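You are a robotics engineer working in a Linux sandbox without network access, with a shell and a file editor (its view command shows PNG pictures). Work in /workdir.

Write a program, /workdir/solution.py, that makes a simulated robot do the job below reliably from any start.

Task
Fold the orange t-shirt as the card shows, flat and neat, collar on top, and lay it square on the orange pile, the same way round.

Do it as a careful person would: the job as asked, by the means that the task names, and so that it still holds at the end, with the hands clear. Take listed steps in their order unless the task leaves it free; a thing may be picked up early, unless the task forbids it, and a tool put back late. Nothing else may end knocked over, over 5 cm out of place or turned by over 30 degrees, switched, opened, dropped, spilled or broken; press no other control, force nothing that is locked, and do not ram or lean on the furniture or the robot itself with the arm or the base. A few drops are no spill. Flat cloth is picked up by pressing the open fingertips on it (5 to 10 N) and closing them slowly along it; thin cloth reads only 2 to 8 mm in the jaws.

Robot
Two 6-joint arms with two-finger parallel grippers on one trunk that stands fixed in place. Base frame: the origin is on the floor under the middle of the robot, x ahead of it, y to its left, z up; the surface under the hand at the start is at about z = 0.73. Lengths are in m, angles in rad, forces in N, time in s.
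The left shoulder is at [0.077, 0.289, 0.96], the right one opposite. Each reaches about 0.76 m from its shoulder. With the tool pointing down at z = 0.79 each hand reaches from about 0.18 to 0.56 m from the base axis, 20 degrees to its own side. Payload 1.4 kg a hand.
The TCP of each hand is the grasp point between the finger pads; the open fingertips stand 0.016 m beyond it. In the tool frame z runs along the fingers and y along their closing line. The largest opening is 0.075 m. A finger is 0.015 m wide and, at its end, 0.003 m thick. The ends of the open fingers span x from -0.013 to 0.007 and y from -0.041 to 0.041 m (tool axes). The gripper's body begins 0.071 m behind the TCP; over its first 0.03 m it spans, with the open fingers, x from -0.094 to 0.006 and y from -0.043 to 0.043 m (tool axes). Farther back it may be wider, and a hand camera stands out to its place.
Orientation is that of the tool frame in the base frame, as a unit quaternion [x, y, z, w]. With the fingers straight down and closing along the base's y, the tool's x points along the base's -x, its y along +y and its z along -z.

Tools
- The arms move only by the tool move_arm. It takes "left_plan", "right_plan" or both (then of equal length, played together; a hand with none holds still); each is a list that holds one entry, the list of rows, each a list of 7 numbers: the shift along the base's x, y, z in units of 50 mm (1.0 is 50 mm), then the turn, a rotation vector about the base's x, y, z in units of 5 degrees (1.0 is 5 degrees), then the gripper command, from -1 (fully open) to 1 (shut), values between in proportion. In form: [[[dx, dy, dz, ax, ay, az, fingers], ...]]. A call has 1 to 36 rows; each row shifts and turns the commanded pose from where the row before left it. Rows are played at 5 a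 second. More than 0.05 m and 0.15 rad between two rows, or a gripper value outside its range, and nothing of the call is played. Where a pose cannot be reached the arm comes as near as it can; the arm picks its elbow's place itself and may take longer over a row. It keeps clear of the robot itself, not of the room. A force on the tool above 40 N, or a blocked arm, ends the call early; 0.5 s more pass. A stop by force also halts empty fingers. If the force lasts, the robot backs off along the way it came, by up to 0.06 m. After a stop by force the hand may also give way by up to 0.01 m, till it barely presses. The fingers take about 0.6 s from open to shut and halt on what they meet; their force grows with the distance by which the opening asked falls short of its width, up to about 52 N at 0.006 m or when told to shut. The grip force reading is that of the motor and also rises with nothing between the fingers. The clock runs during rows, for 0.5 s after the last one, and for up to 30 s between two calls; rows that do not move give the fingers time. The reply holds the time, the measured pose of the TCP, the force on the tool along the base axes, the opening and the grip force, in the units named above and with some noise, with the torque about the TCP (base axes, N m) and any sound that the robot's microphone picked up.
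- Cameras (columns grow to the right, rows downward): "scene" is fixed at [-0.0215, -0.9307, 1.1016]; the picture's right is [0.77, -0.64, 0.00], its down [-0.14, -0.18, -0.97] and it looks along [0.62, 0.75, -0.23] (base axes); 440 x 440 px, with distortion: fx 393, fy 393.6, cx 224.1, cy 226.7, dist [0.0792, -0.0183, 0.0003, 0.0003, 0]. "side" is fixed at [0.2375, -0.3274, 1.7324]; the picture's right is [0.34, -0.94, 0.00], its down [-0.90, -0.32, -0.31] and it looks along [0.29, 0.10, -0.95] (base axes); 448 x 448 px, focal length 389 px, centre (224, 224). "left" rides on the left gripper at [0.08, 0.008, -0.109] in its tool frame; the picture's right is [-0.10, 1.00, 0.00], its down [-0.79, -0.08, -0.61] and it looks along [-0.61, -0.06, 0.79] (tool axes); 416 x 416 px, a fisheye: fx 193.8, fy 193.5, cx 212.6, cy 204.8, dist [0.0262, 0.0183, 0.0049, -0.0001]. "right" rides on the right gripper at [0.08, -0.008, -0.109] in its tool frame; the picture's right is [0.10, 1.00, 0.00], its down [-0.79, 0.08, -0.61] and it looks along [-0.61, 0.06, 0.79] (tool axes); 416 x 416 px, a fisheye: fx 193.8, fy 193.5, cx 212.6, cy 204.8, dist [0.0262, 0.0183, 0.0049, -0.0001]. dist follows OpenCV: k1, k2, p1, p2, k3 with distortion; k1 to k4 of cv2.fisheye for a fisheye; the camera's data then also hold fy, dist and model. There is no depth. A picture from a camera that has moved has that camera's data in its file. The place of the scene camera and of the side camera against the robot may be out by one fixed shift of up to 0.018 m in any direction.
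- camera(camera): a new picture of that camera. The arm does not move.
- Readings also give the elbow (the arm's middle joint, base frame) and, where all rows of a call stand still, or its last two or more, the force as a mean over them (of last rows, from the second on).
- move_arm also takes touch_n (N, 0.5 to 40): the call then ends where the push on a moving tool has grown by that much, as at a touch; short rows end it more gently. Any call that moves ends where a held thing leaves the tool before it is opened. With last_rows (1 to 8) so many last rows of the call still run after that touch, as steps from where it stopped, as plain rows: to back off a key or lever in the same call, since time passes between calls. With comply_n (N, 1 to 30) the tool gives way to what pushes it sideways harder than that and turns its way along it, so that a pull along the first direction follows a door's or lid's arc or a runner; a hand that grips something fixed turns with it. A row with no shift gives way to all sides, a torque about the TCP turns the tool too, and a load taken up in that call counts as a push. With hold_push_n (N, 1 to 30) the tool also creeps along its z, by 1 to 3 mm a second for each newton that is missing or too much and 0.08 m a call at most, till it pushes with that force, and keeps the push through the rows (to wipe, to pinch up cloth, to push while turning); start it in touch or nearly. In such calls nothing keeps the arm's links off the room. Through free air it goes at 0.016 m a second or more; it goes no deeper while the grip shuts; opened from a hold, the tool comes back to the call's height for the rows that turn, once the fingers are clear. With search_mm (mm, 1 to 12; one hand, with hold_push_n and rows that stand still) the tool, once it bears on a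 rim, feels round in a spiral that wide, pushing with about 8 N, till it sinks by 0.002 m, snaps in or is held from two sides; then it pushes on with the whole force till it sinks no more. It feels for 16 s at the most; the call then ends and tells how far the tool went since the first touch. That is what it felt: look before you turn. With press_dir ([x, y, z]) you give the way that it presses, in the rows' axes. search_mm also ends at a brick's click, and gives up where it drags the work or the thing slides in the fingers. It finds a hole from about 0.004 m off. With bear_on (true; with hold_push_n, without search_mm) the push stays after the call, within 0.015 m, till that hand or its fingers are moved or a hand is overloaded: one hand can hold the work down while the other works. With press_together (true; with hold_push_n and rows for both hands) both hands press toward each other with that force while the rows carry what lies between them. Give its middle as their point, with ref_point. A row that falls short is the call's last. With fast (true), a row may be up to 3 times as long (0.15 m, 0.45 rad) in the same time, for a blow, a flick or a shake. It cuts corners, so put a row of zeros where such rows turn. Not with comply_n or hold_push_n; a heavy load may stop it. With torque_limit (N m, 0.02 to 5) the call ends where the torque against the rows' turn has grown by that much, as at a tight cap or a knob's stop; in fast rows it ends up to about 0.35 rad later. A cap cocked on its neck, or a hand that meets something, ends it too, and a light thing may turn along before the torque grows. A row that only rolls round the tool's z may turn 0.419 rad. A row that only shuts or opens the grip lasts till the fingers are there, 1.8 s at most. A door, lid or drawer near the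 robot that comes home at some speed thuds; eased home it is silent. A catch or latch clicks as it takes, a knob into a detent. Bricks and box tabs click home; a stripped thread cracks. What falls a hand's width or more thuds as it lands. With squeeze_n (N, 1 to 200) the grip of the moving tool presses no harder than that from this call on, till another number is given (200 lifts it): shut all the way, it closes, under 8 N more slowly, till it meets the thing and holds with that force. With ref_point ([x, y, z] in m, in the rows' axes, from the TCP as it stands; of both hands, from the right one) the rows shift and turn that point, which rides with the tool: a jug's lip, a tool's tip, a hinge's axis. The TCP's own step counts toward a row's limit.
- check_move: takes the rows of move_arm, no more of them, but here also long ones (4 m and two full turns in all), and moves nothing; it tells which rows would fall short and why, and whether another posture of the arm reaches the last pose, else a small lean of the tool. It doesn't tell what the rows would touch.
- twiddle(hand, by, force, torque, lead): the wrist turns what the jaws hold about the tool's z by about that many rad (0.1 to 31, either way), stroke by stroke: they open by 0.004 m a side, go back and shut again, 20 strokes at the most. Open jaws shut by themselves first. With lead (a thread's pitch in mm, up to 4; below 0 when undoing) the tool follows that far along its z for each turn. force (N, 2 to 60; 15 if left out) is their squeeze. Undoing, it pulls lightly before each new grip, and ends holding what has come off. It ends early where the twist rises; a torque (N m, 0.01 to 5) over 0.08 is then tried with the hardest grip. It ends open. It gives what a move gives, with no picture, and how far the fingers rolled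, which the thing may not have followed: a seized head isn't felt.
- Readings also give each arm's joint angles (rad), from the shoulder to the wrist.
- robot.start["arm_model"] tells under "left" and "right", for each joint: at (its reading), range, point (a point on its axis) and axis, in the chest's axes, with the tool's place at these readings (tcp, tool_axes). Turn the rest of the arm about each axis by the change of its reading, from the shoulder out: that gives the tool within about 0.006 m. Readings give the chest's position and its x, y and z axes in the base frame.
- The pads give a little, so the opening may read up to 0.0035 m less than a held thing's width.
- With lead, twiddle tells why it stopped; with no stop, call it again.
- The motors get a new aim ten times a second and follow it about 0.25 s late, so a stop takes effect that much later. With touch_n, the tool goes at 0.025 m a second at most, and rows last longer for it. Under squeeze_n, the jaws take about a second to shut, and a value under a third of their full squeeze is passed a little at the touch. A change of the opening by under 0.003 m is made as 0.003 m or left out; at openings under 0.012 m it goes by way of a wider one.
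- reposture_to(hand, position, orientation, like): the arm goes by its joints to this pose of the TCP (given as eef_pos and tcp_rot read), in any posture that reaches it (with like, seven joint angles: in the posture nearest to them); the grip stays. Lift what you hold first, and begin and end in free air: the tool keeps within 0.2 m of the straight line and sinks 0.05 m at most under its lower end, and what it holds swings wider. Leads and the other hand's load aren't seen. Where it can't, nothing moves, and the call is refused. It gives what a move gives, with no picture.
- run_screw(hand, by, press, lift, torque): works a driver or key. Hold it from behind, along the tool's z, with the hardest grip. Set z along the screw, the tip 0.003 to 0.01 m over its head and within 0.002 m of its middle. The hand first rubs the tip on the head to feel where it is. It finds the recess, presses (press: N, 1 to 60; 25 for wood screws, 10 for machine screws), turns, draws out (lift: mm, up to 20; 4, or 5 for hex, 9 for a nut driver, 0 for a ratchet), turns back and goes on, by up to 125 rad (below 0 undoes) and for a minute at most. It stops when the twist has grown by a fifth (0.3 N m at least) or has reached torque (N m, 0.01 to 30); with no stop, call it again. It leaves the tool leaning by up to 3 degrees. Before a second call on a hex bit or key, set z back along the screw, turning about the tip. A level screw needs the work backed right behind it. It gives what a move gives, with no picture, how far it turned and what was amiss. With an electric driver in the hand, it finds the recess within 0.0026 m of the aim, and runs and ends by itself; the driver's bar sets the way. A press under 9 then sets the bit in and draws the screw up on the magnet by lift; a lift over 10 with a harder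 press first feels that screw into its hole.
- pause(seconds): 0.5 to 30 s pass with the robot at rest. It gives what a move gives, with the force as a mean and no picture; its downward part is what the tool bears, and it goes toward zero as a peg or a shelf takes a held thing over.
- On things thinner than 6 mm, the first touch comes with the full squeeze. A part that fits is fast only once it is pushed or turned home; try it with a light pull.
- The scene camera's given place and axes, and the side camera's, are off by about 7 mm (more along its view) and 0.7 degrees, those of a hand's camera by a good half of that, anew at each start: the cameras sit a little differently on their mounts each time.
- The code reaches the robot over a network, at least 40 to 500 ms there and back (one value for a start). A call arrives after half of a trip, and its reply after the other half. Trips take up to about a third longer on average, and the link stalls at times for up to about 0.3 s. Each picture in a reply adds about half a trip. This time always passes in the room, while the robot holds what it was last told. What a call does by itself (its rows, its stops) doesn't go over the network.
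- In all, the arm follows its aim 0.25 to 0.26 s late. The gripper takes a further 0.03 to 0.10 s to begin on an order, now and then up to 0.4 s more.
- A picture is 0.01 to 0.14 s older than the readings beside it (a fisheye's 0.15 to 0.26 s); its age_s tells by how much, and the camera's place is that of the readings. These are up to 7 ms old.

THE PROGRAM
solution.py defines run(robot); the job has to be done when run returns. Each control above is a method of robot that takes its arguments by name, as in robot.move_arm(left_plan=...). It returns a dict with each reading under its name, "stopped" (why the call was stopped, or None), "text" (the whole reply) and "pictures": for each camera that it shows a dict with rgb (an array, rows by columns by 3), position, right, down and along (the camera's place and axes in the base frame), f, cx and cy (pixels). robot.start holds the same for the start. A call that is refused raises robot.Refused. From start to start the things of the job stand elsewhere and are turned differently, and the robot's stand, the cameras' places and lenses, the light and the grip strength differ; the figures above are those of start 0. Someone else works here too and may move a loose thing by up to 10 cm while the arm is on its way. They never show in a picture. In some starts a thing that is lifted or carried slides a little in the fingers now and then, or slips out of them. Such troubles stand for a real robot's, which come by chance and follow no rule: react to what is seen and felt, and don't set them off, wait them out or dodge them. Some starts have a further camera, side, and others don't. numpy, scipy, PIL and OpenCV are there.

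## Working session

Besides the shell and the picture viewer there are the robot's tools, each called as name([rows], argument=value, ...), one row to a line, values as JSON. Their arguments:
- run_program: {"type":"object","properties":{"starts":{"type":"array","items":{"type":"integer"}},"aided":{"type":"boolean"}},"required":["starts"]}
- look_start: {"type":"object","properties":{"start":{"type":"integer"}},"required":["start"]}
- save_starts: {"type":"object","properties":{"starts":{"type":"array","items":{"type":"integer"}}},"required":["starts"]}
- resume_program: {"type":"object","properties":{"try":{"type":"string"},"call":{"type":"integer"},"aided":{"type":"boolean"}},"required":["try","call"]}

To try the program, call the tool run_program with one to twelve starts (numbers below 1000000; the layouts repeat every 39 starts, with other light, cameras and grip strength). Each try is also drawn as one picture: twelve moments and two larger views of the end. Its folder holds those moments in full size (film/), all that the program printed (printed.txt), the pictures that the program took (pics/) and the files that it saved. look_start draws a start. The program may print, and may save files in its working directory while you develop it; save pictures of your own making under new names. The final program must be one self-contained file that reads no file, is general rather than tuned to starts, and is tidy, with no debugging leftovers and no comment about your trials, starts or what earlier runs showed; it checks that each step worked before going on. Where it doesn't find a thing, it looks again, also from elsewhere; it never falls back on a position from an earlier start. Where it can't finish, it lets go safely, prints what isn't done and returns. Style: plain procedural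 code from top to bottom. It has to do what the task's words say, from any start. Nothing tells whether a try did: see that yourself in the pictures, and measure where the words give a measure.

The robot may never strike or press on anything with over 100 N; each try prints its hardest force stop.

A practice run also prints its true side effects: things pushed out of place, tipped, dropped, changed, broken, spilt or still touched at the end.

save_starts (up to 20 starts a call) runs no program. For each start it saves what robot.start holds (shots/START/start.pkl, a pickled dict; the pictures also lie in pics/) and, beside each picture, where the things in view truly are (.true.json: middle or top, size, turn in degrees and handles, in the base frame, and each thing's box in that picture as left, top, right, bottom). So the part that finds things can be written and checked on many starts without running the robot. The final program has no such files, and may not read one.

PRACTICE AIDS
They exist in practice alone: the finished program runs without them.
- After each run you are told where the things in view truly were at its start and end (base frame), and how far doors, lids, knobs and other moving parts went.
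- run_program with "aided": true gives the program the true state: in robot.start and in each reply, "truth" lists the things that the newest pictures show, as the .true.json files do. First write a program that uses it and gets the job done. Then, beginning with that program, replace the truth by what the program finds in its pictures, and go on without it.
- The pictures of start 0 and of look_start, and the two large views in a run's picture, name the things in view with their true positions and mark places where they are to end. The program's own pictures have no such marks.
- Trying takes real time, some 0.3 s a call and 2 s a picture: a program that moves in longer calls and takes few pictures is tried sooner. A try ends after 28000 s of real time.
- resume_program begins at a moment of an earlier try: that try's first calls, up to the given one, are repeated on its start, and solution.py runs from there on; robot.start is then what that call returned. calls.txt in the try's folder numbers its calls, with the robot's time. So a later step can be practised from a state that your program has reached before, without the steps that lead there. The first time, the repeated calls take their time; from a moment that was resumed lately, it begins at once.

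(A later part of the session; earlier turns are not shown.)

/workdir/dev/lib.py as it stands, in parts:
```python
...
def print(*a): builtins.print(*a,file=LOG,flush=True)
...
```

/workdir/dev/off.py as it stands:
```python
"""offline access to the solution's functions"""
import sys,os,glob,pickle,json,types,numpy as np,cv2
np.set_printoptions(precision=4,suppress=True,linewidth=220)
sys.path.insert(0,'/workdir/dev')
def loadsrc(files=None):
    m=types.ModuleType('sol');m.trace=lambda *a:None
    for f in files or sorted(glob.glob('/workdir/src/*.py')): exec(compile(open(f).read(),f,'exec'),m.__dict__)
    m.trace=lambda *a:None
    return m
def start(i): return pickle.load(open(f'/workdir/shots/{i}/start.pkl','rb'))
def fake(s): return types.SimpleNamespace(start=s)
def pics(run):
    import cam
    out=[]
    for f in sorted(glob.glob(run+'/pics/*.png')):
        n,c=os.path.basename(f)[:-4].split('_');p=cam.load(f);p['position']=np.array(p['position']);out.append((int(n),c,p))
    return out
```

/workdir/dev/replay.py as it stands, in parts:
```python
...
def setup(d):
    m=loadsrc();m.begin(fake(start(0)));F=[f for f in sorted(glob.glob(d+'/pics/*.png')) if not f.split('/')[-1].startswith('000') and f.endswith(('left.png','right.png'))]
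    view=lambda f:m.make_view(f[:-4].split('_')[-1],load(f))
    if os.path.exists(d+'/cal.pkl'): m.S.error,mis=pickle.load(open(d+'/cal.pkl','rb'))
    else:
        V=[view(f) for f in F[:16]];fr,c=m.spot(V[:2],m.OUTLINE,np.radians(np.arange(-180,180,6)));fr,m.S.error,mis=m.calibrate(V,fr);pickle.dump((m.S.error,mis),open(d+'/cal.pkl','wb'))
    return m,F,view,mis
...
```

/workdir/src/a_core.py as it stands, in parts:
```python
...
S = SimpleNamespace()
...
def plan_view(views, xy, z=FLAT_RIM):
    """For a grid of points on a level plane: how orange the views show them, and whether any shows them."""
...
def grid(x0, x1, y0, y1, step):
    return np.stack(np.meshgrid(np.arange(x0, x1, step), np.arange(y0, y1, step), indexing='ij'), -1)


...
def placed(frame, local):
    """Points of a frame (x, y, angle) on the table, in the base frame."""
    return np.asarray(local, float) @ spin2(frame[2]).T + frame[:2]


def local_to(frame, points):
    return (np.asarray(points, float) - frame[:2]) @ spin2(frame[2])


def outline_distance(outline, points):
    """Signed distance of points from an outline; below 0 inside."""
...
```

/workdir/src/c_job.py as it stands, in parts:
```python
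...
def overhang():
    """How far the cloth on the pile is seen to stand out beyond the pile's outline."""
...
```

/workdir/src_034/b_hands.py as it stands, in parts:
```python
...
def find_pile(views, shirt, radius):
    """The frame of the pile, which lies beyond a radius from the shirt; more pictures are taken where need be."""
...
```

View /tmp/a.png

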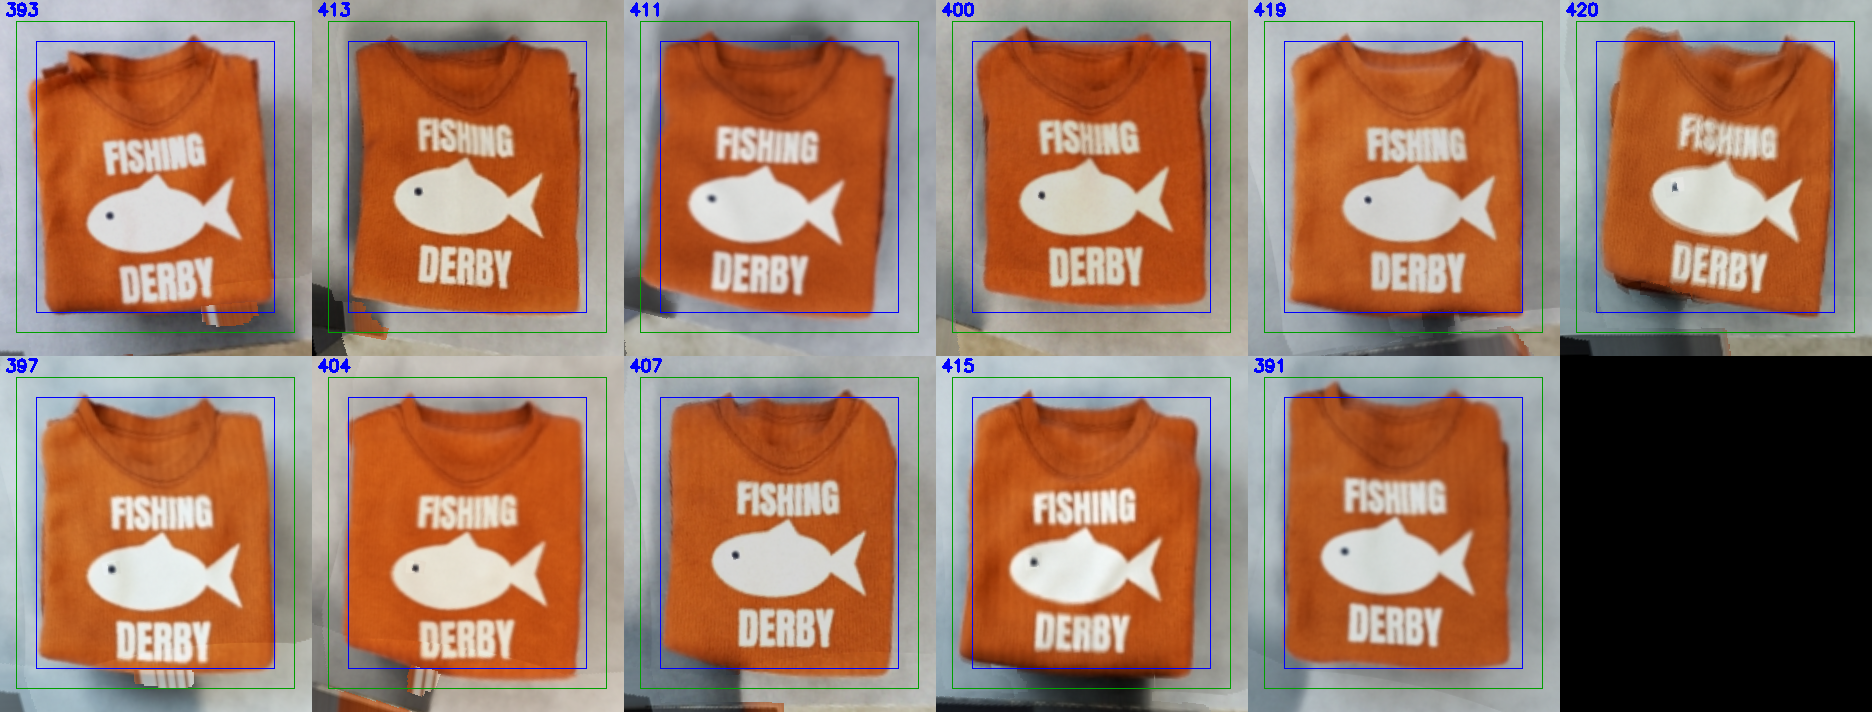

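```bash
cd /workdir && python3 -c "
import cv2,numpy as np
d='runs/035_start395/'
ims=[cv2.imread(d+f) for f in ['pics/061_left.png','pics/064_left.png','pics/067_left.png']]
f=cv2.imread(d+'film/09_93s.png');print(f.shape)
top=np.hstack(ims)
b=np.hstack([cv2.resize(cv2.imread(d+'film/'+n)[100:320,60:280],(416,416),interpolation=cv2.INTER_CUBIC) for n in ['09_93s.png','10_99s.png','11_107s.png']])
cv2.imwrite('/tmp/b.png',np.vstack([top,b]))
"; cat dev/build.sh; ls dev
```

```text
(400, 640, 3)
#!/bin/bash
# usage: build.sh experiment.py
cd /workdir; cat src/*.py dev/harness.py dev/$1 > solution.py; python3 -c "import ast;ast.parse(open('/workdir/solution.py').read())"
build.sh
bulge.py
cam.py
common.py
dbg.py
drift.py
e1.py
e2.py
e3.py
e4.py
e5.py
e6.py
e7.py
e8.py
e9.py
e_cal.py
edge.py
ends.py
fin.py
fitcam.py
fitjoint.py
fitjoint2.py
gap.py
ghost.py
harness.py
harness_old.py
hem.py
kin.py
lag.py
laidfit.py
len.py
lib.py
log.sh
midfit.py
midv.py
mkres.py
mock.py
mock_old.py
off.py
order.py
over.py
pick.py
pilecrop.py
pilefit.py
plen.py
plen2.py
r1.py
rb.py
reach4.py
refit.py
relay.py
replay.py
res.py
rv.py
sh.sh
sheet.py
st.py
stack.py
stereo.py
sysid.py
t_cal.py
t_cal2.py
tips.py
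tl.py
topv.py
truths.py
turnmap.py
v1.py
v2.py[ WARN:0@0.014] global loadsave.cpp:275 findDecoder imread_('runs/035_start395/pics/064_left.png'): can't open/read file: check file path/integrity
[ WARN:0@0.014] global loadsave.cpp:275 findDecoder imread_('runs/035_start395/pics/067_left.png'): can't open/read file: check file path/integrity
Traceback (most recent call last):
  File "<string>", line 6, in <module>
    top=np.hstack(ims)
ValueError: all the input arrays must have same number of dimensions, but the array at index 0 has 3 dimension(s) and the array at index 1 has 1 dimension(s)
```

```bash
cd /workdir && ls runs/035_start395/pics | tail -16 | tr '\n' ' '; python3 -c "
import cv2,numpy as np,glob
d='runs/035_start395/'
F=sorted(glob.glob(d+'pics/*_left.png'))[-3:]
ims=[cv2.imread(f) for f in F]
top=np.hstack(ims)
b=np.hstack([cv2.resize(cv2.imread(d+'film/'+n)[100:320,160:380],(416,416),interpolation=cv2.INTER_CUBIC) for n in ['09_93s.png','10_99s.png','11_107s.png']])
d='runs/035_start391/'
F=sorted(glob.glob(d+'pics/*_right.png'))[-3:]
c=np.hstack([cv2.imread(f) for f in F])
cv2.imwrite('/tmp/b.png',np.vstack([top,b,c]))
"
```

```text
065_left.json 065_left.png 066_right.json 066_right.png 077_left.json 077_left.png 078_right.json 078_right.png 080_left.json 080_left.png 081_right.json 081_right.png 084_left.json 084_left.png 085_right.json 085_right.png 
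```

View /tmp/b.png

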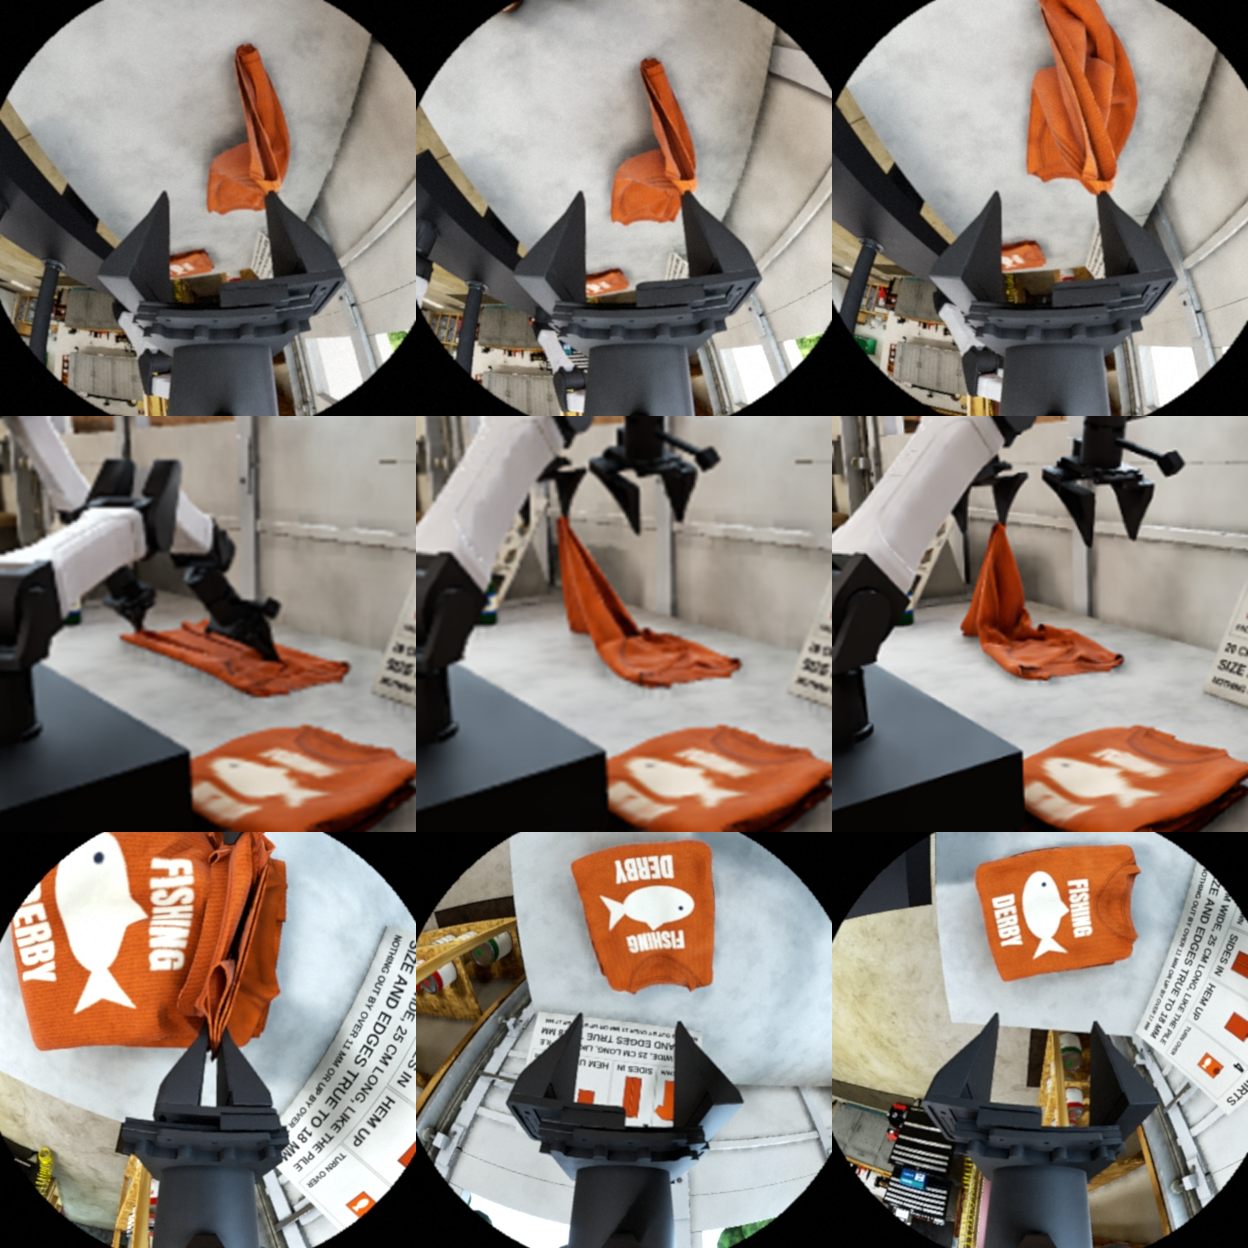

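```bash
cd /workdir && cat dev/harness.py dev/v1.py dev/mkres.py dev/mock.py dev/log.sh
```

```text
# ---- dev harness
import os,re,time,pickle,builtins
np.set_printoptions(precision=4,suppress=True,linewidth=220)
LOG=open('log.txt','w');T0=time.time();DRY=False
_m=re.search(r'start(\d+)',os.getcwd());START=int(_m.group(1)) if _m else -1
def note(*a): builtins.print(*a,file=LOG,flush=True)
REC=[]
def trace(steps):
    if DRY: return
    REC.append((dict(S.aim),{k:v for k,v in S.now.items() if k not in('pictures','truth')}));pickle.dump(REC,open('rec.pkl','wb'))
    r=S.now;notes=[l[:200] for l in r['text'].split('\n') if 'reach' in l or 'sound' in l.lower() or 'short' in l]
    note('  t=%.1f w=%.0f'%(r['time'],time.time()-T0),*['%s %s err%s F%s w%.4f g%.0f'%(h[0],where(h)[0],np.round((where(h)[0]-S.goal[h][0])*1e3).astype(int),np.round(r[h+'_force']).astype(int),r[h+'_grip_width'],r[h+'_finger_force']) for h in steps],r['stopped'] or '',*notes)
NPIC=[0]
def save(name,im):
    NPIC[0]+=1;cv2.imwrite('v%02d_%s.jpg'%(NPIC[0],name),im[:,:,::-1],[1,92])
def composite(views,z=FLAT_RIM,x=(0.1,0.8),y=(-0.6,0.5),res=0.0015,marks=()):
    xy=grid(x[0],x[1],y[0],y[1],res)[::-1,::-1];P=np.concatenate([xy,np.full(xy.shape[:2]+(1,),z)],-1)
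    tot=np.zeros(xy.shape[:2]+(3,));W=np.zeros(xy.shape[:2])
    for v in views:
        d=P-eye(v)[0];w=(1.0001-sample(v,v.hidden.astype(np.float32),P))*(d[...,2]/(d**2).sum(-1))**8
        tot+=w[...,None]*sample(v,v.picture['rgb'],P);W+=w
    im=(tot/W[...,None]).astype(np.uint8).copy();o=im.copy()
    px=lambda p:(int(round((xy[0,0,1]-p[1])/res)),int(round((xy[0,0,0]-p[0])/res)))
    for g in np.arange(-1,1,0.1):
        cv2.line(o,px((g,1)),px((g,-1)),(0,255,255),1);cv2.line(o,px((0,g)),px((1,g)),(0,255,255),1)
    im=cv2.addWeighted(im,0.8,o,0.2,0)
    for g in np.arange(-1,1,0.1):
        cv2.putText(im,'%.1f'%g,(2,px((g,0))[1]),0,0.4,(0,0,255),1);cv2.putText(im,'%.1f'%g,(px((0,g))[0],12),0,0.4,(0,0,255),1)
    for m in marks:
        m=np.atleast_2d(m)
        if len(m)==1: cv2.circle(im,px(m[0]),3,(0,255,0),1)
        else: cv2.polylines(im,[np.array([px(p) for p in m])],True,(0,0,255),1)
    return im
def snap(name,*cams):
    if DRY: return
    for c in cams[::-1]:
        try: r=S.robot.camera(camera=c)
        except Exception as e: continue
        save(name+'_'+c,r['pictures'][c]['rgb'])
    for t in r.get('truth',[]):
        if t['name']=='orange t-shirt': note('   truth',dict({k:v for k,v in t.items() if k not in('name','box')},snap=name))
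        elif t['name'].startswith('folded') and t['centre'][2]>0.75: note('   pile',name,t['centre'],t['yaw'])
def keep_state():
    pickle.dump({k:getattr(S,k) for k in('error','mount','base','middle','pile')},open('state.pkl','wb'))
def top_views(name):
    V=[];pile=S.pile;c=at_height(pile[:2],0.79)
    for d in((-0.06,0.07),(0.07,0.07),(0.07,-0.07),(-0.06,-0.07),(0,0)):
        cam=at_height(placed(pile,d),1.04);a=c-cam;R0=tool(-30,0.7*np.degrees(np.arctan2(np.hypot(*a[:2]),-a[2])),np.degrees(np.arctan2(a[1],a[0])));R=R0
        for _ in range(2):
            tip=cam-R@(S.mount['right'][0]-TIP);R=reachable('right',tip,R0)
        move({'right':[raised('right',0.87),(tip,R,WIDEST)][len(V)>0:]},rest=3);V+=take('right')
    if not DRY:
        pickle.dump([(v.hand,v.picture) for v in V],open('set_%s.pkl'%name,'wb'));snap(name,'scene');keep_state()
def resume(robot):
    S.robot,S.now,S.expected=robot,robot.start,None
    for k in('error','base','middle'): setattr(S,k,{h:np.array(v) for h,v in STATE[k].items()})
    for k in('mount','aim'): setattr(S,k,{h:tuple(np.array(x) for x in v) for h,v in STATE[k].items()})
    S.opening={h:WIDEST for h in HANDS};S.goal={h:(*where(h),WIDEST,0.0) for h in HANDS};S.pile=np.array(STATE['pile'])
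def wrap(f):
    old=globals()[f.__name__.lstrip('_')];globals()[f.__name__.lstrip('_')]=lambda *a,**k:f(old,*a,**k)
STAGE=['start']
@wrap
def _play(old,steps,fast=False):
    try: old(steps,fast)
    finally: trace(steps)
@wrap
def _do(old,step,*a):
    STAGE[0]=step.__name__;note('STEP',step.__name__);keep_state();return old(step,*a)
NAMES=dict(turn_sideways='flat',turn_face_down='turned',fold_second_side='flipped',turn_collar_away='sides',fold_hem_up='strip',turn_round='packet',turn_over_onto_pile='round')
@wrap
def _spot(old,*a,**k):
    f,c=old(*a,**k);note('  spot',f,'cover %.2f'%c);return f,c
@wrap
def _look(old,c):
    S.seen=old(c);return S.seen
@wrap
def _find(old,outline,guess,z):
    f,rim=old(outline,guess,z);name=NAMES.get(STAGE[0],STAGE[0]);name=('packet' if guess[2]<-2.3 else 'half' if guess[2]<-0.8 else 'round') if len(outline)==4 else name;note('SEE',name,'guess',guess,'found',f)
    c=placed(f,(outline.min(0)+outline.max(0))/2);r=0.33 if len(outline)>4 else 0.2
    save(name,composite(S.seen,z,x=(c[0]-r,c[0]+r),y=(c[1]-r,c[1]+r),res=r/250,marks=[placed(f,outline)]));snap(name,'scene')
    pickle.dump([(v.hand,v.picture) for v in S.seen],open('set_%s.pkl'%name,'wb'))
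    return f,rim
@wrap
def _find_pile(old,*a):
    f=old(*a);note('PILE',f);return f
AGREE=[False]
@wrap
def _agreement(old,views,*a):
    x=old(views,*a);note('AGREE',STAGE[0],'%.3f'%x)
    if not DRY: pickle.dump(([(v.hand,v.picture) for v in views],a),open('hover_%s.pkl'%STAGE[0],'wb'))
    return x if AGREE[0] else 1.0
@wrap
def _pinch(old,*a,**k):
    try: old(*a,**k);note('PINCH',STAGE[0],['%.4f'%width(h) for h in HANDS])
    except Again as e: note('AGAIN',STAGE[0],e);raise
@wrap
def _check_hold(old,*a):
    note('HOLD',STAGE[0],['%.4f'%width(h) for h in HANDS])
    if STAGE[0]=='turn_over_onto_pile':
        snap('carry%d'%MID[0],'scene')
    old(*a)
@wrap
def _let_go(old,*a,**k):
    old(*a,**k)
@wrap
def _overhang(old):
    x=old();note('OVERHANG %.4f'%x);return x
MID=[0]
FORCE=[None]
@wrap
def _fold_end(old,*a):
    if DRY: MID[0]+=1;return (0.015,0.0) if MID[0]==1 else (0,0)
    global take
    real=take;V=real('right');take=lambda *a:V
    try: x=old(*a)
    finally: take=real
    name='mid%d'%MID[0];MID[0]+=1;note('MID',name,'%.4f %.4f'%x);pickle.dump([(v.hand,v.picture) for v in V+real('left')],open('set_%s.pkl'%name,'wb'));keep_state();snap(name,'scene')
    return x
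@wrap
def _begin(old,robot):
    old(robot)
    if DRY: return
    real=robot.move_arm
    class R:
        Refused=robot.Refused;start=robot.start;camera=staticmethod(robot.camera);pause=staticmethod(robot.pause)
        @staticmethod
        def move_arm(**k):
            r=real(**k)
            if r['stopped']: note('STOP',r['time'],r['stopped'][:200])
            return r
    S.robot=R
AGREE[0]=True
def piles(name):
    if DRY: return
    r=S.robot.camera(camera='scene');save(name+'_scene',r['pictures']['scene']['rgb'])
    note('   PILES',name,[(t['centre'],t['yaw']) for t in r.get('truth',[]) if t['name'].startswith('folded')])
@wrap
def _slide(old,frame,middle,stops,spots,z,*a,**k):
    if z==PILE_TOP: STAGE[0]='draw';piles('before')
    out=old(frame,middle,stops,spots,z,*a,**k)
    if z==PILE_TOP: piles('after')
    return out
@wrap
def _stroke_collar(old,*a):
    snap('end0','scene');old(*a);snap('end1','scene')
@wrap
def _overhang(old):
    top_views('end2');piles('end');return old()
"""mkres.py RUNDIR time: STATE for a resume after the move that ended at that time"""
import sys,pickle,numpy as np
d=sys.argv[1];s=pickle.load(open(d+'/state.pkl','rb'));R=pickle.load(open(d+'/rec.pkl','rb'))
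s['aim']=min(R,key=lambda r:abs(r[1]['time']-float(sys.argv[2])))[0]
def L(x): return {k:L(v) for k,v in x.items()} if isinstance(x,dict) else [L(v) for v in x] if isinstance(x,tuple) else np.round(x,7).tolist()
print('STATE=',L(s))
"""dry run of solution.py on an ideal robot: prints the room to limits for each call"""
import sys;sys.path.insert(0,'/workdir/dev')
from off import *
import gap as GAP
from scipy.spatial.transform import Rotation as Rot
class Mock:
    class Refused(Exception): pass
    def __init__(s,m,n):
        s.m=m;s.start=start(n);s.r=dict(s.start);s.aim={h:(np.array(s.r[h+'_eef_pos']),Rot.from_quat(s.r[h+'_tcp_rot']).as_matrix()) for h in m.HANDS};s.n=0
    def move_arm(s,fast=False,**k):
        m=s.m;s.r=dict(s.r,stopped=None,text='');out=[]
        A=dict(s.aim);gm=(9,)
        for i in range(len(list(k.values())[0][0])):
            for h in m.HANDS:
                if h+'_plan' in k: r=k[h+'_plan'][0][i];A[h]=A[h][0]+np.array(r[:3])*.05,m.turn(np.radians(r[3:6])*5)@A[h][1]
            g=GAP.gap(m,A);g=(g[0]-(0.04 if 'fore' in g or 'upper' in g else 0),)+g[1:];gm=min(gm,g)
        if gm[0]<0.02: out.append('GAP %.3f %s %s t=%.0f'%(*gm,s.r['time']))
        for h in m.HANDS:
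            if h+'_plan' not in k: continue
            rows=k[h+'_plan'][0];p,R=s.aim[h];rm=9;cz=9;pl=9
            for r in rows:
                assert np.linalg.norm(r[:3])<=1+2*fast and np.linalg.norm(r[3:6])*5<=8.59*(1+2*fast)
                p=p+np.array(r[:3])*.05;R=m.turn(np.radians(r[3:6])*5)@R;rm=min(rm,m.chain(h,p,R)[2])
                c=p+R@[0.08,0,-0.109];cz=min(cz,c[2])
                if c[2]<0.91: pl=min(pl,c[0])
            s.aim[h]=p,R;s.r[h+'_eef_pos']=p;s.r[h+'_tcp_rot']=Rot.from_matrix(R).as_quat();s.r[h+'_finger_force']=50;s.r[h+'_grip_width']=max(0.0045,(1-rows[-1][6])/2*.075)
            if rm<0.003 or cz<0.765 or pl<0.185: out.append('%s to %s room %.3f camz %.3f camx %.3f'%(h,m.S.goal[h][0],rm,cz,pl))
        s.r['time']+=0.2*len(rows)+0.8;s.n+=1;assert len(rows)<=36
        if out: print('  call',s.n,getattr(m,'STAGE',[''])[0],*out)
        return s.r
    def camera(s,camera): return s.start
    def pause(s,seconds): s.r['time']+=seconds;return s.r
def dry(n):
    os.makedirs('/tmp/dry_start%d'%n,exist_ok=True);os.chdir('/tmp/dry_start%d'%n)
    m=types.ModuleType('sol');exec(compile(open('/workdir/solution.py').read(),'solution.py','exec'),m.__dict__)
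    import truths;hx,cy=truths.shirt(n);fr=np.array([hx,cy,0]);m.survey=lambda:(fr,[]);m.DRY=True;tp=truths.pile(n)[0];pile=np.r_[tp['centre'][:2],np.radians(tp['yaw']+90)];P=[pile]
    m.take=lambda *a:[];m.find_pile=lambda *a:P[0];m.agreement=lambda *a:1;m.overhang=lambda:0;m.fold_end=lambda *a:(0,0)
    old_slide=m.slide
    def slide(frame,middle,stops,spots,z,*a,**k):
        out=old_slide(frame,middle,stops,spots,z,*a,**k)
        if z==m.PILE_TOP:
            a0=m.placed(frame,middle);d=np.array(stops[0][:2])-a0;d*=1-0.006/np.linalg.norm(d);r=a0-frame[:2];c2=0.088**2
            w=(r[0]*d[1]-r[1]*d[0])/(c2+r@r);P[0]=np.r_[frame[:2]+d-w*np.array([-r[1],r[0]]),frame[2]+w];print('  pile ->',P[0],'shift %.3f turn %.1f'%(np.linalg.norm(P[0][:2]-pile[:2]),np.degrees(P[0][2]-pile[2])))
        return out
    m.slide=slide
    def find(outline,guess,z):
        m.look(m.placed(guess,(outline.min(0)+outline.max(0))/2));m.S.expected=outline,guess,z
        return guess,np.vstack([np.linspace(a,b,40) for a,b in zip(outline,np.roll(outline,-1,0))])
    m.find=find
    r=Mock(m,n%39 if n%39<20 else 0);print('start',n,fr,pile);m.run(r);print('  time %.0f calls %d'%(r.r['time'],r.n))
if __name__=='__main__':
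    for n in sys.argv[1:]: dry(int(n))
#!/bin/bash
cd /workdir; for d in $(python3 dev/order.py $1); do echo -n "${d#*start}: "; grep -hE "^(MID|AGAIN|OVERHANG|STOP)|^(PINCH|HOLD) turn_over" $d/log.txt | sed "s/turn_over_onto_pile//; s/the commanded.*//; s/[]'[]//g" | cut -c1-90| tr '\n' ';'; cat $d/printed.txt | head -c 200; echo; done
```

```bash
cd /workdir && cat > dev/ovr.py <<'E'
"""ovr.py RUN n:x,y,turn ... : replay the pile estimate and the overhang of a clean run"""
import sys;sys.path.insert(0,'/workdir/dev')
from replay import *
ims=[]
for a in sys.argv[2:]:
    n,p=a.split(':');x,y,t=map(float,p.split(','));fr=np.array([x,y,np.radians(t+90)])
    m,F,view,mis=setup(f'/workdir/runs/{sys.argv[1]}_start{n}')
    k=max(i for i,f in enumerate(F) if f.endswith('left.png'))   # hover at the packet
    V=[view(f) for f in F[k-2:k]];m.look_right=lambda more:[]
    est=m.find_pile(V,np.array([0.41,fr[1]+0.33]),0.17);m.S.pile=est
    V=[view(f) for f in F[-2:]];m.look_at_pile=lambda:V
    o=m.overhang();m.S.pile=fr;o2=m.overhang();m.S.pile=est
    print(n,'est-true',np.round(m.local_to(fr,est[:2])*1e3,1),'deg %.1f'%np.degrees(est[2]-fr[2]),'overhang %.4f  in true frame %.4f'%(o,o2),'mids',len(F)-k-4)
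    local=m.grid(-0.22,0.22,-0.22,0.22,0.004);c,seen=m.plan_view(V,m.placed(est,local),m.PILE_TOP+0.005)
    out=m.outline_distance(m.PILE,local.reshape(-1,2)).reshape(seen.shape)
    im=np.dstack([seen*80,(c>0.5)*200,(np.abs(out-0.027)<0.002)*255+(np.abs(out)<0.002)*255]).astype(np.uint8)[::-1,::-1]
    ims.append(cv2.resize(im,None,fx=2.5,fy=2.5,interpolation=cv2.INTER_NEAREST))
while len(ims)%6 and len(ims)>6: ims.append(ims[0]*0)
cv2.imwrite('/tmp/b.png',np.vstack([np.hstack(ims[i:i+6]) for i in range(0,len(ims),6)]))
E
python3 dev/ovr.py 035 393:0.374,-0.257,-96 413:0.363,-0.458,-82 411:0.355,-0.461,-76 400:0.377,-0.451,-72 419:0.312,-0.366,-98 420:0.302,-0.434,-91 397:0.369,-0.349,-91 404:0.331,-0.386,-75 407:0.316,-0.436,-91 415:0.316,-0.325,-88 391:0.365,-0.444,-74
```

```text
393 est-true [-4.2  4.1] deg 0.2 overhang 0.0135  in true frame 0.0140 mids 1
413 est-true [-0.3 -5.1] deg -2.1 overhang 0.0135  in true frame 0.0095 mids 1
411 est-true [-1.4 -0.3] deg -3.2 overhang 0.0180  in true frame 0.0220 mids 1
400 est-true [ 1.3 -3.7] deg -2.2 overhang 0.0135  in true frame 0.0175 mids 1
419 est-true [-0.5 -2. ] deg 0.3 overhang 0.0097  in true frame 0.0135 mids 2
420 est-true [-1.1 -5. ] deg -1.4 overhang 0.0175  in true frame 0.0215 mids 1
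397 est-true [-4.5 -1.1] deg -0.9 overhang 0.0095  in true frame 0.0095 mids 1
404 est-true [-2.3 -2.5] deg -1.3 overhang 0.0135  in true frame 0.0175 mids 2
407 est-true [-2.  -0.7] deg -1.2 overhang 0.0135  in true frame 0.0135 mids 1
415 est-true [-1.4  5.2] deg -0.1 overhang 0.0135  in true frame 0.0180 mids 2
391 est-true [-17.1  -4.3] deg 3.6 overhang 0.0415  in true frame 0.0175 mids 1
```

View /tmp/b.png

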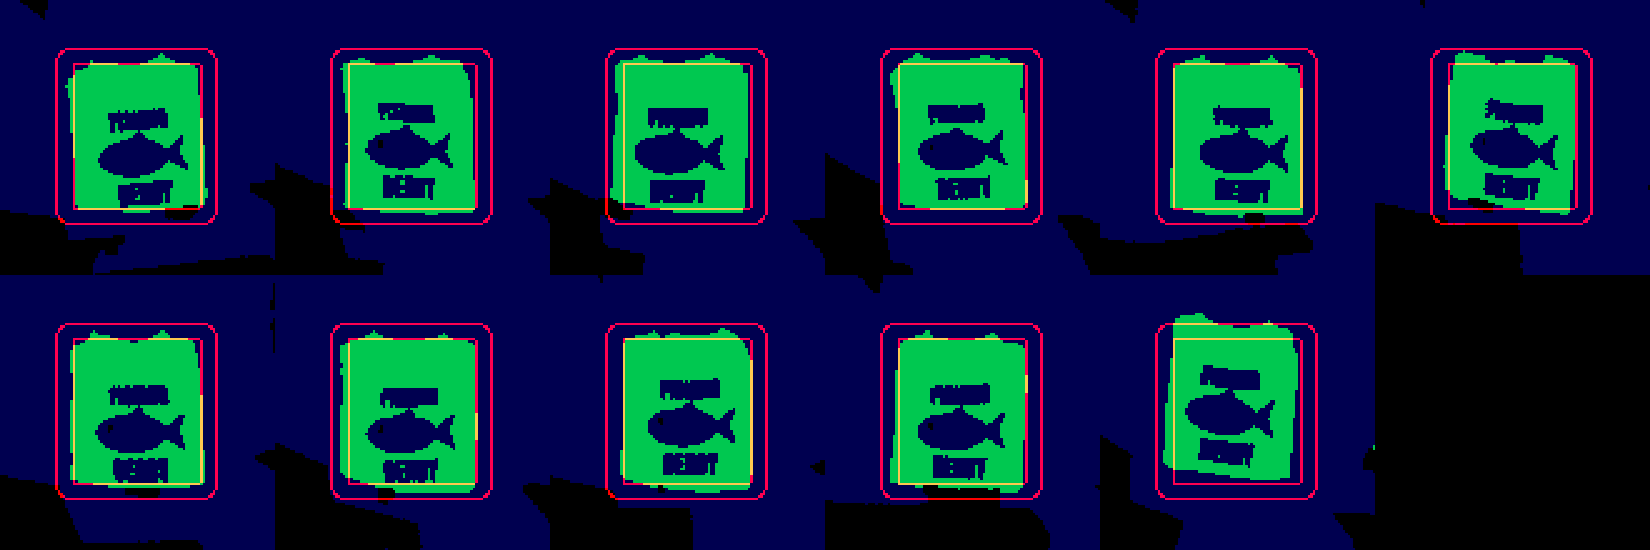

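```bash
cd /workdir && cat dev/len.py dev/fin.py; python3 dev/len.py 034; python3 dev/fin.py 034 end2
```

```text
import sys,re,glob,numpy as np
rows=[]
for run in sys.argv[1:]:
  for d in sorted(glob.glob(f'/workdir/runs/{run}_start*')):
    T={};P=None;pin=None
    for l in open(d+'/log.txt'):
        if l.startswith('   truth'): t=eval(l[8:]);T[t['snap']]=t
        if l.startswith('SEE round'): fr=np.array(re.findall(r'\[([^\]]*)\]',l)[1].split(),float)
        if l.startswith('PINCH turn_over'): pin=re.findall(r'0\.\d+',l)
        if l.startswith('   pile end2'): P=l
    if 'end2' not in T or 'round' not in T or not P: continue
    def loc(p,f): c,s=np.cos(f[2]),np.sin(f[2]);q=np.array(p)[...,:2]-f[:2];return 1e3*np.stack([q[...,0]*c+q[...,1]*s,-q[...,0]*s+q[...,1]*c],-1)
    t=T['round'];hem=loc(t['own_corners'][:2],fr)[:,0];neck=loc(t['neck'],fr)[0];c=np.sort(loc(t['corners'],fr)[:,0])
    x=np.array(re.findall(r'-?\d+\.\d+',P),float);pf=np.r_[x[:2],np.radians(x[3]+90)]
    e=T['end2'];h2=loc(e['own_corners'][:2],pf)[:,0];n2=loc(e['neck'],pf)[0];c2=np.sort(loc(e['corners'],pf)[:,0]);cen=loc(e['centre'],pf)
    rows.append([*(hem-neck),c[3]-neck,*[1e3*float(p) for p in pin],n2-c2[0],n2,c2[0],h2.max()-n2,*cen])
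    print(run,d.split('start')[1],' '.join('%5.0f'%v if i not in(3,4) else '%4.1f'%v for i,v in enumerate(rows[-1])))
print('hemL hemR len | pinL pinR | len neck fold hem-neck cu cv');R=np.array(rows);print(R.mean(0).round(1),'\n',R.std(0).round(1))
"""fin.py RUN [snap]: final corners in the pile's frame, sorted: fold left/right, far left/right"""
import sys;sys.path.insert(0,'/workdir/dev')
from tl import *
def quad(t,fr):
    C=np.array(local(fr,t['corners'],0.771));return [C[np.argmax(C[:,0]*a+C[:,1]*b)] for a,b in((-1,1),(-1,-1),(1,1),(1,-1))]
if __name__=='__main__':
  for run in sys.argv[1].split(','):
    for d in order.runs(run):
        n=int(d.split('start')[1]);T=load(d);tp=truths.pile(n)[0];p0=np.r_[tp['centre'][:2],np.radians(tp['yaw']+90)]
        log=open(d+'/log.txt').read();w=re.findall(r"PINCH turn_over_onto_pile \['(.*)', '(.*)'\]",log)
        for k in sys.argv[2:] or ['end2']:
            t=T.get(k)
            if not t: print(n,var(d),'-');continue
            fr=t.get('pile',p0);q=quad(t,fr);nk=local(fr,t['neck'],0.771)[0];own=np.array(local(fr,t['own_corners'],0.771))
            print('%3d %-5s fold u %4d %4d v %4d %4d | far u %4d %4d v %4d %4d | neck %4d %3d %3d | top %2d | hem u %4d %4d z %3d | yaw %3d'%(n,k,q[0][0],q[1][0],q[0][1],q[1][1],q[2][0],q[3][0],q[2][1],q[3][1],*nk,round(t['top_z']*1000-771),own[0,0],own[1,0],own[:,2].min(),np.degrees(p0[2])),*( ['%.1f'%(1000*float(x)) for x in w[-1]] if w else []),'A%d'%log.count('AGAIN'),'S%d'%log.count('\nSTOP'),var(d))
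034 273    18    35   241  7.0  8.0   223    96  -127     7   -17    -4
034 274    38    38   246  6.3  5.5   232   103  -129   -20   -21    -3
034 276    23    31   242  7.6  8.3   233   102  -131    -7   -18     4
034 281    38    52   245  8.0  6.7   231    98  -133   -25   -27    -3
034 284    18    35   232  8.3  8.3   229   112  -117    -2    -7     0
034 285    25    34   234  7.8  7.9   227   104  -123    -6   -19     1
034 289    17    13   235  7.1  7.3   217    97  -120     8   -17     3
034 292    13    28   235  7.4  7.4   223   103  -120     3   -13    -5
034 374    14    22   233  7.2  8.2   223   105  -118     6    -7    -2
034 380    26    39   245  7.0  8.3   221   105  -115    -5   -13    -2
034 381    29    45   242  7.8  7.0   235   109  -126   -16   -14    -0
034 382    41    38   247  8.0  7.8   234   107  -127   -18   -16     1
hemL hemR len | pinL pinR | len neck fold hem-neck cu cv
[  25.    34.2  239.8    7.5    7.6  227.3  103.4 -123.9   -6.2  -15.9
   -0.8] 
 [ 9.2  9.8  5.3  0.5  0.8  5.7  4.6  5.5 10.8  5.3  2.7]
285 end2  fold u -115 -123 v  105 -103 | far u   97   87 v   98  -99 | neck  104   2   2 | top 30 | hem u   98   86 z   8 | yaw   1 7.8 7.9 A0 S0 
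281 end2  fold u -133 -129 v   92 -107 | far u   90   98 v   98  -96 | neck   98   0   2 | top 29 | hem u   73   65 z   3 | yaw  14 8.0 6.7 A0 S0 
292 end2  fold u -120 -116 v   96 -107 | far u  106   99 v   89 -101 | neck  103  -4   7 | top 27 | hem u  106   89 z  10 | yaw  -1 7.4 7.4 A0 S0 
273 end2  fold u -127 -121 v   90 -107 | far u  104   96 v   87 -111 | neck   96   6  18 | top 29 | hem u  103   97 z   9 | yaw   2 7.0 8.0 A0 S0 
276 end2  fold u -123 -131 v  107  -97 | far u   96   90 v   93 -106 | neck  102   5   2 | top 31 | hem u   95   88 z   5 | yaw  -5 7.6 8.3 A0 S0 
284 end2  fold u -106 -117 v  108  -99 | far u  117  105 v   90  -93 | neck  112  -1   2 | top 29 | hem u  110   94 z  10 | yaw  12 8.3 8.3 A0 S0 
274 end2  fold u -114 -129 v   86  -94 | far u   89   95 v   92  -98 | neck  103   0   2 | top 31 | hem u   83   77 z   9 | yaw  21 6.3 5.5 A0 S1 
289 end2  fold u -119 -120 v  101 -101 | far u   93  106 v  106  -88 | neck   97   7  14 | top 29 | hem u   96  104 z  10 | yaw  -1 7.1 7.3 A0 S1 
374 end2  fold u  -98 -118 v  105 -101 | far u  108  102 v   96 -111 | neck  105   2  16 | top 29 | hem u  111   98 z  10 | yaw  -8 7.2 8.2 A0 S1 
380 end2  fold u -115 -109 v  101 -107 | far u   92  101 v  101  -92 | neck  105   5  10 | top 28 | hem u  100   83 z   6 | yaw  -8 7.0 8.3 A0 S1 
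381 end2  fold u -115 -126 v  105  -99 | far u   98  100 v   97 -105 | neck  109  -4   2 | top 28 | hem u   93   80 z   9 | yaw  -1 7.8 7.0 A0 S0 
382 end2  fold u -122 -127 v  110 -100 | far u   99   95 v   99 -111 | neck  107  -2   2 | top 27 | hem u   89   83 z  10 | yaw -13 8.0 7.8 A0 S1 
```

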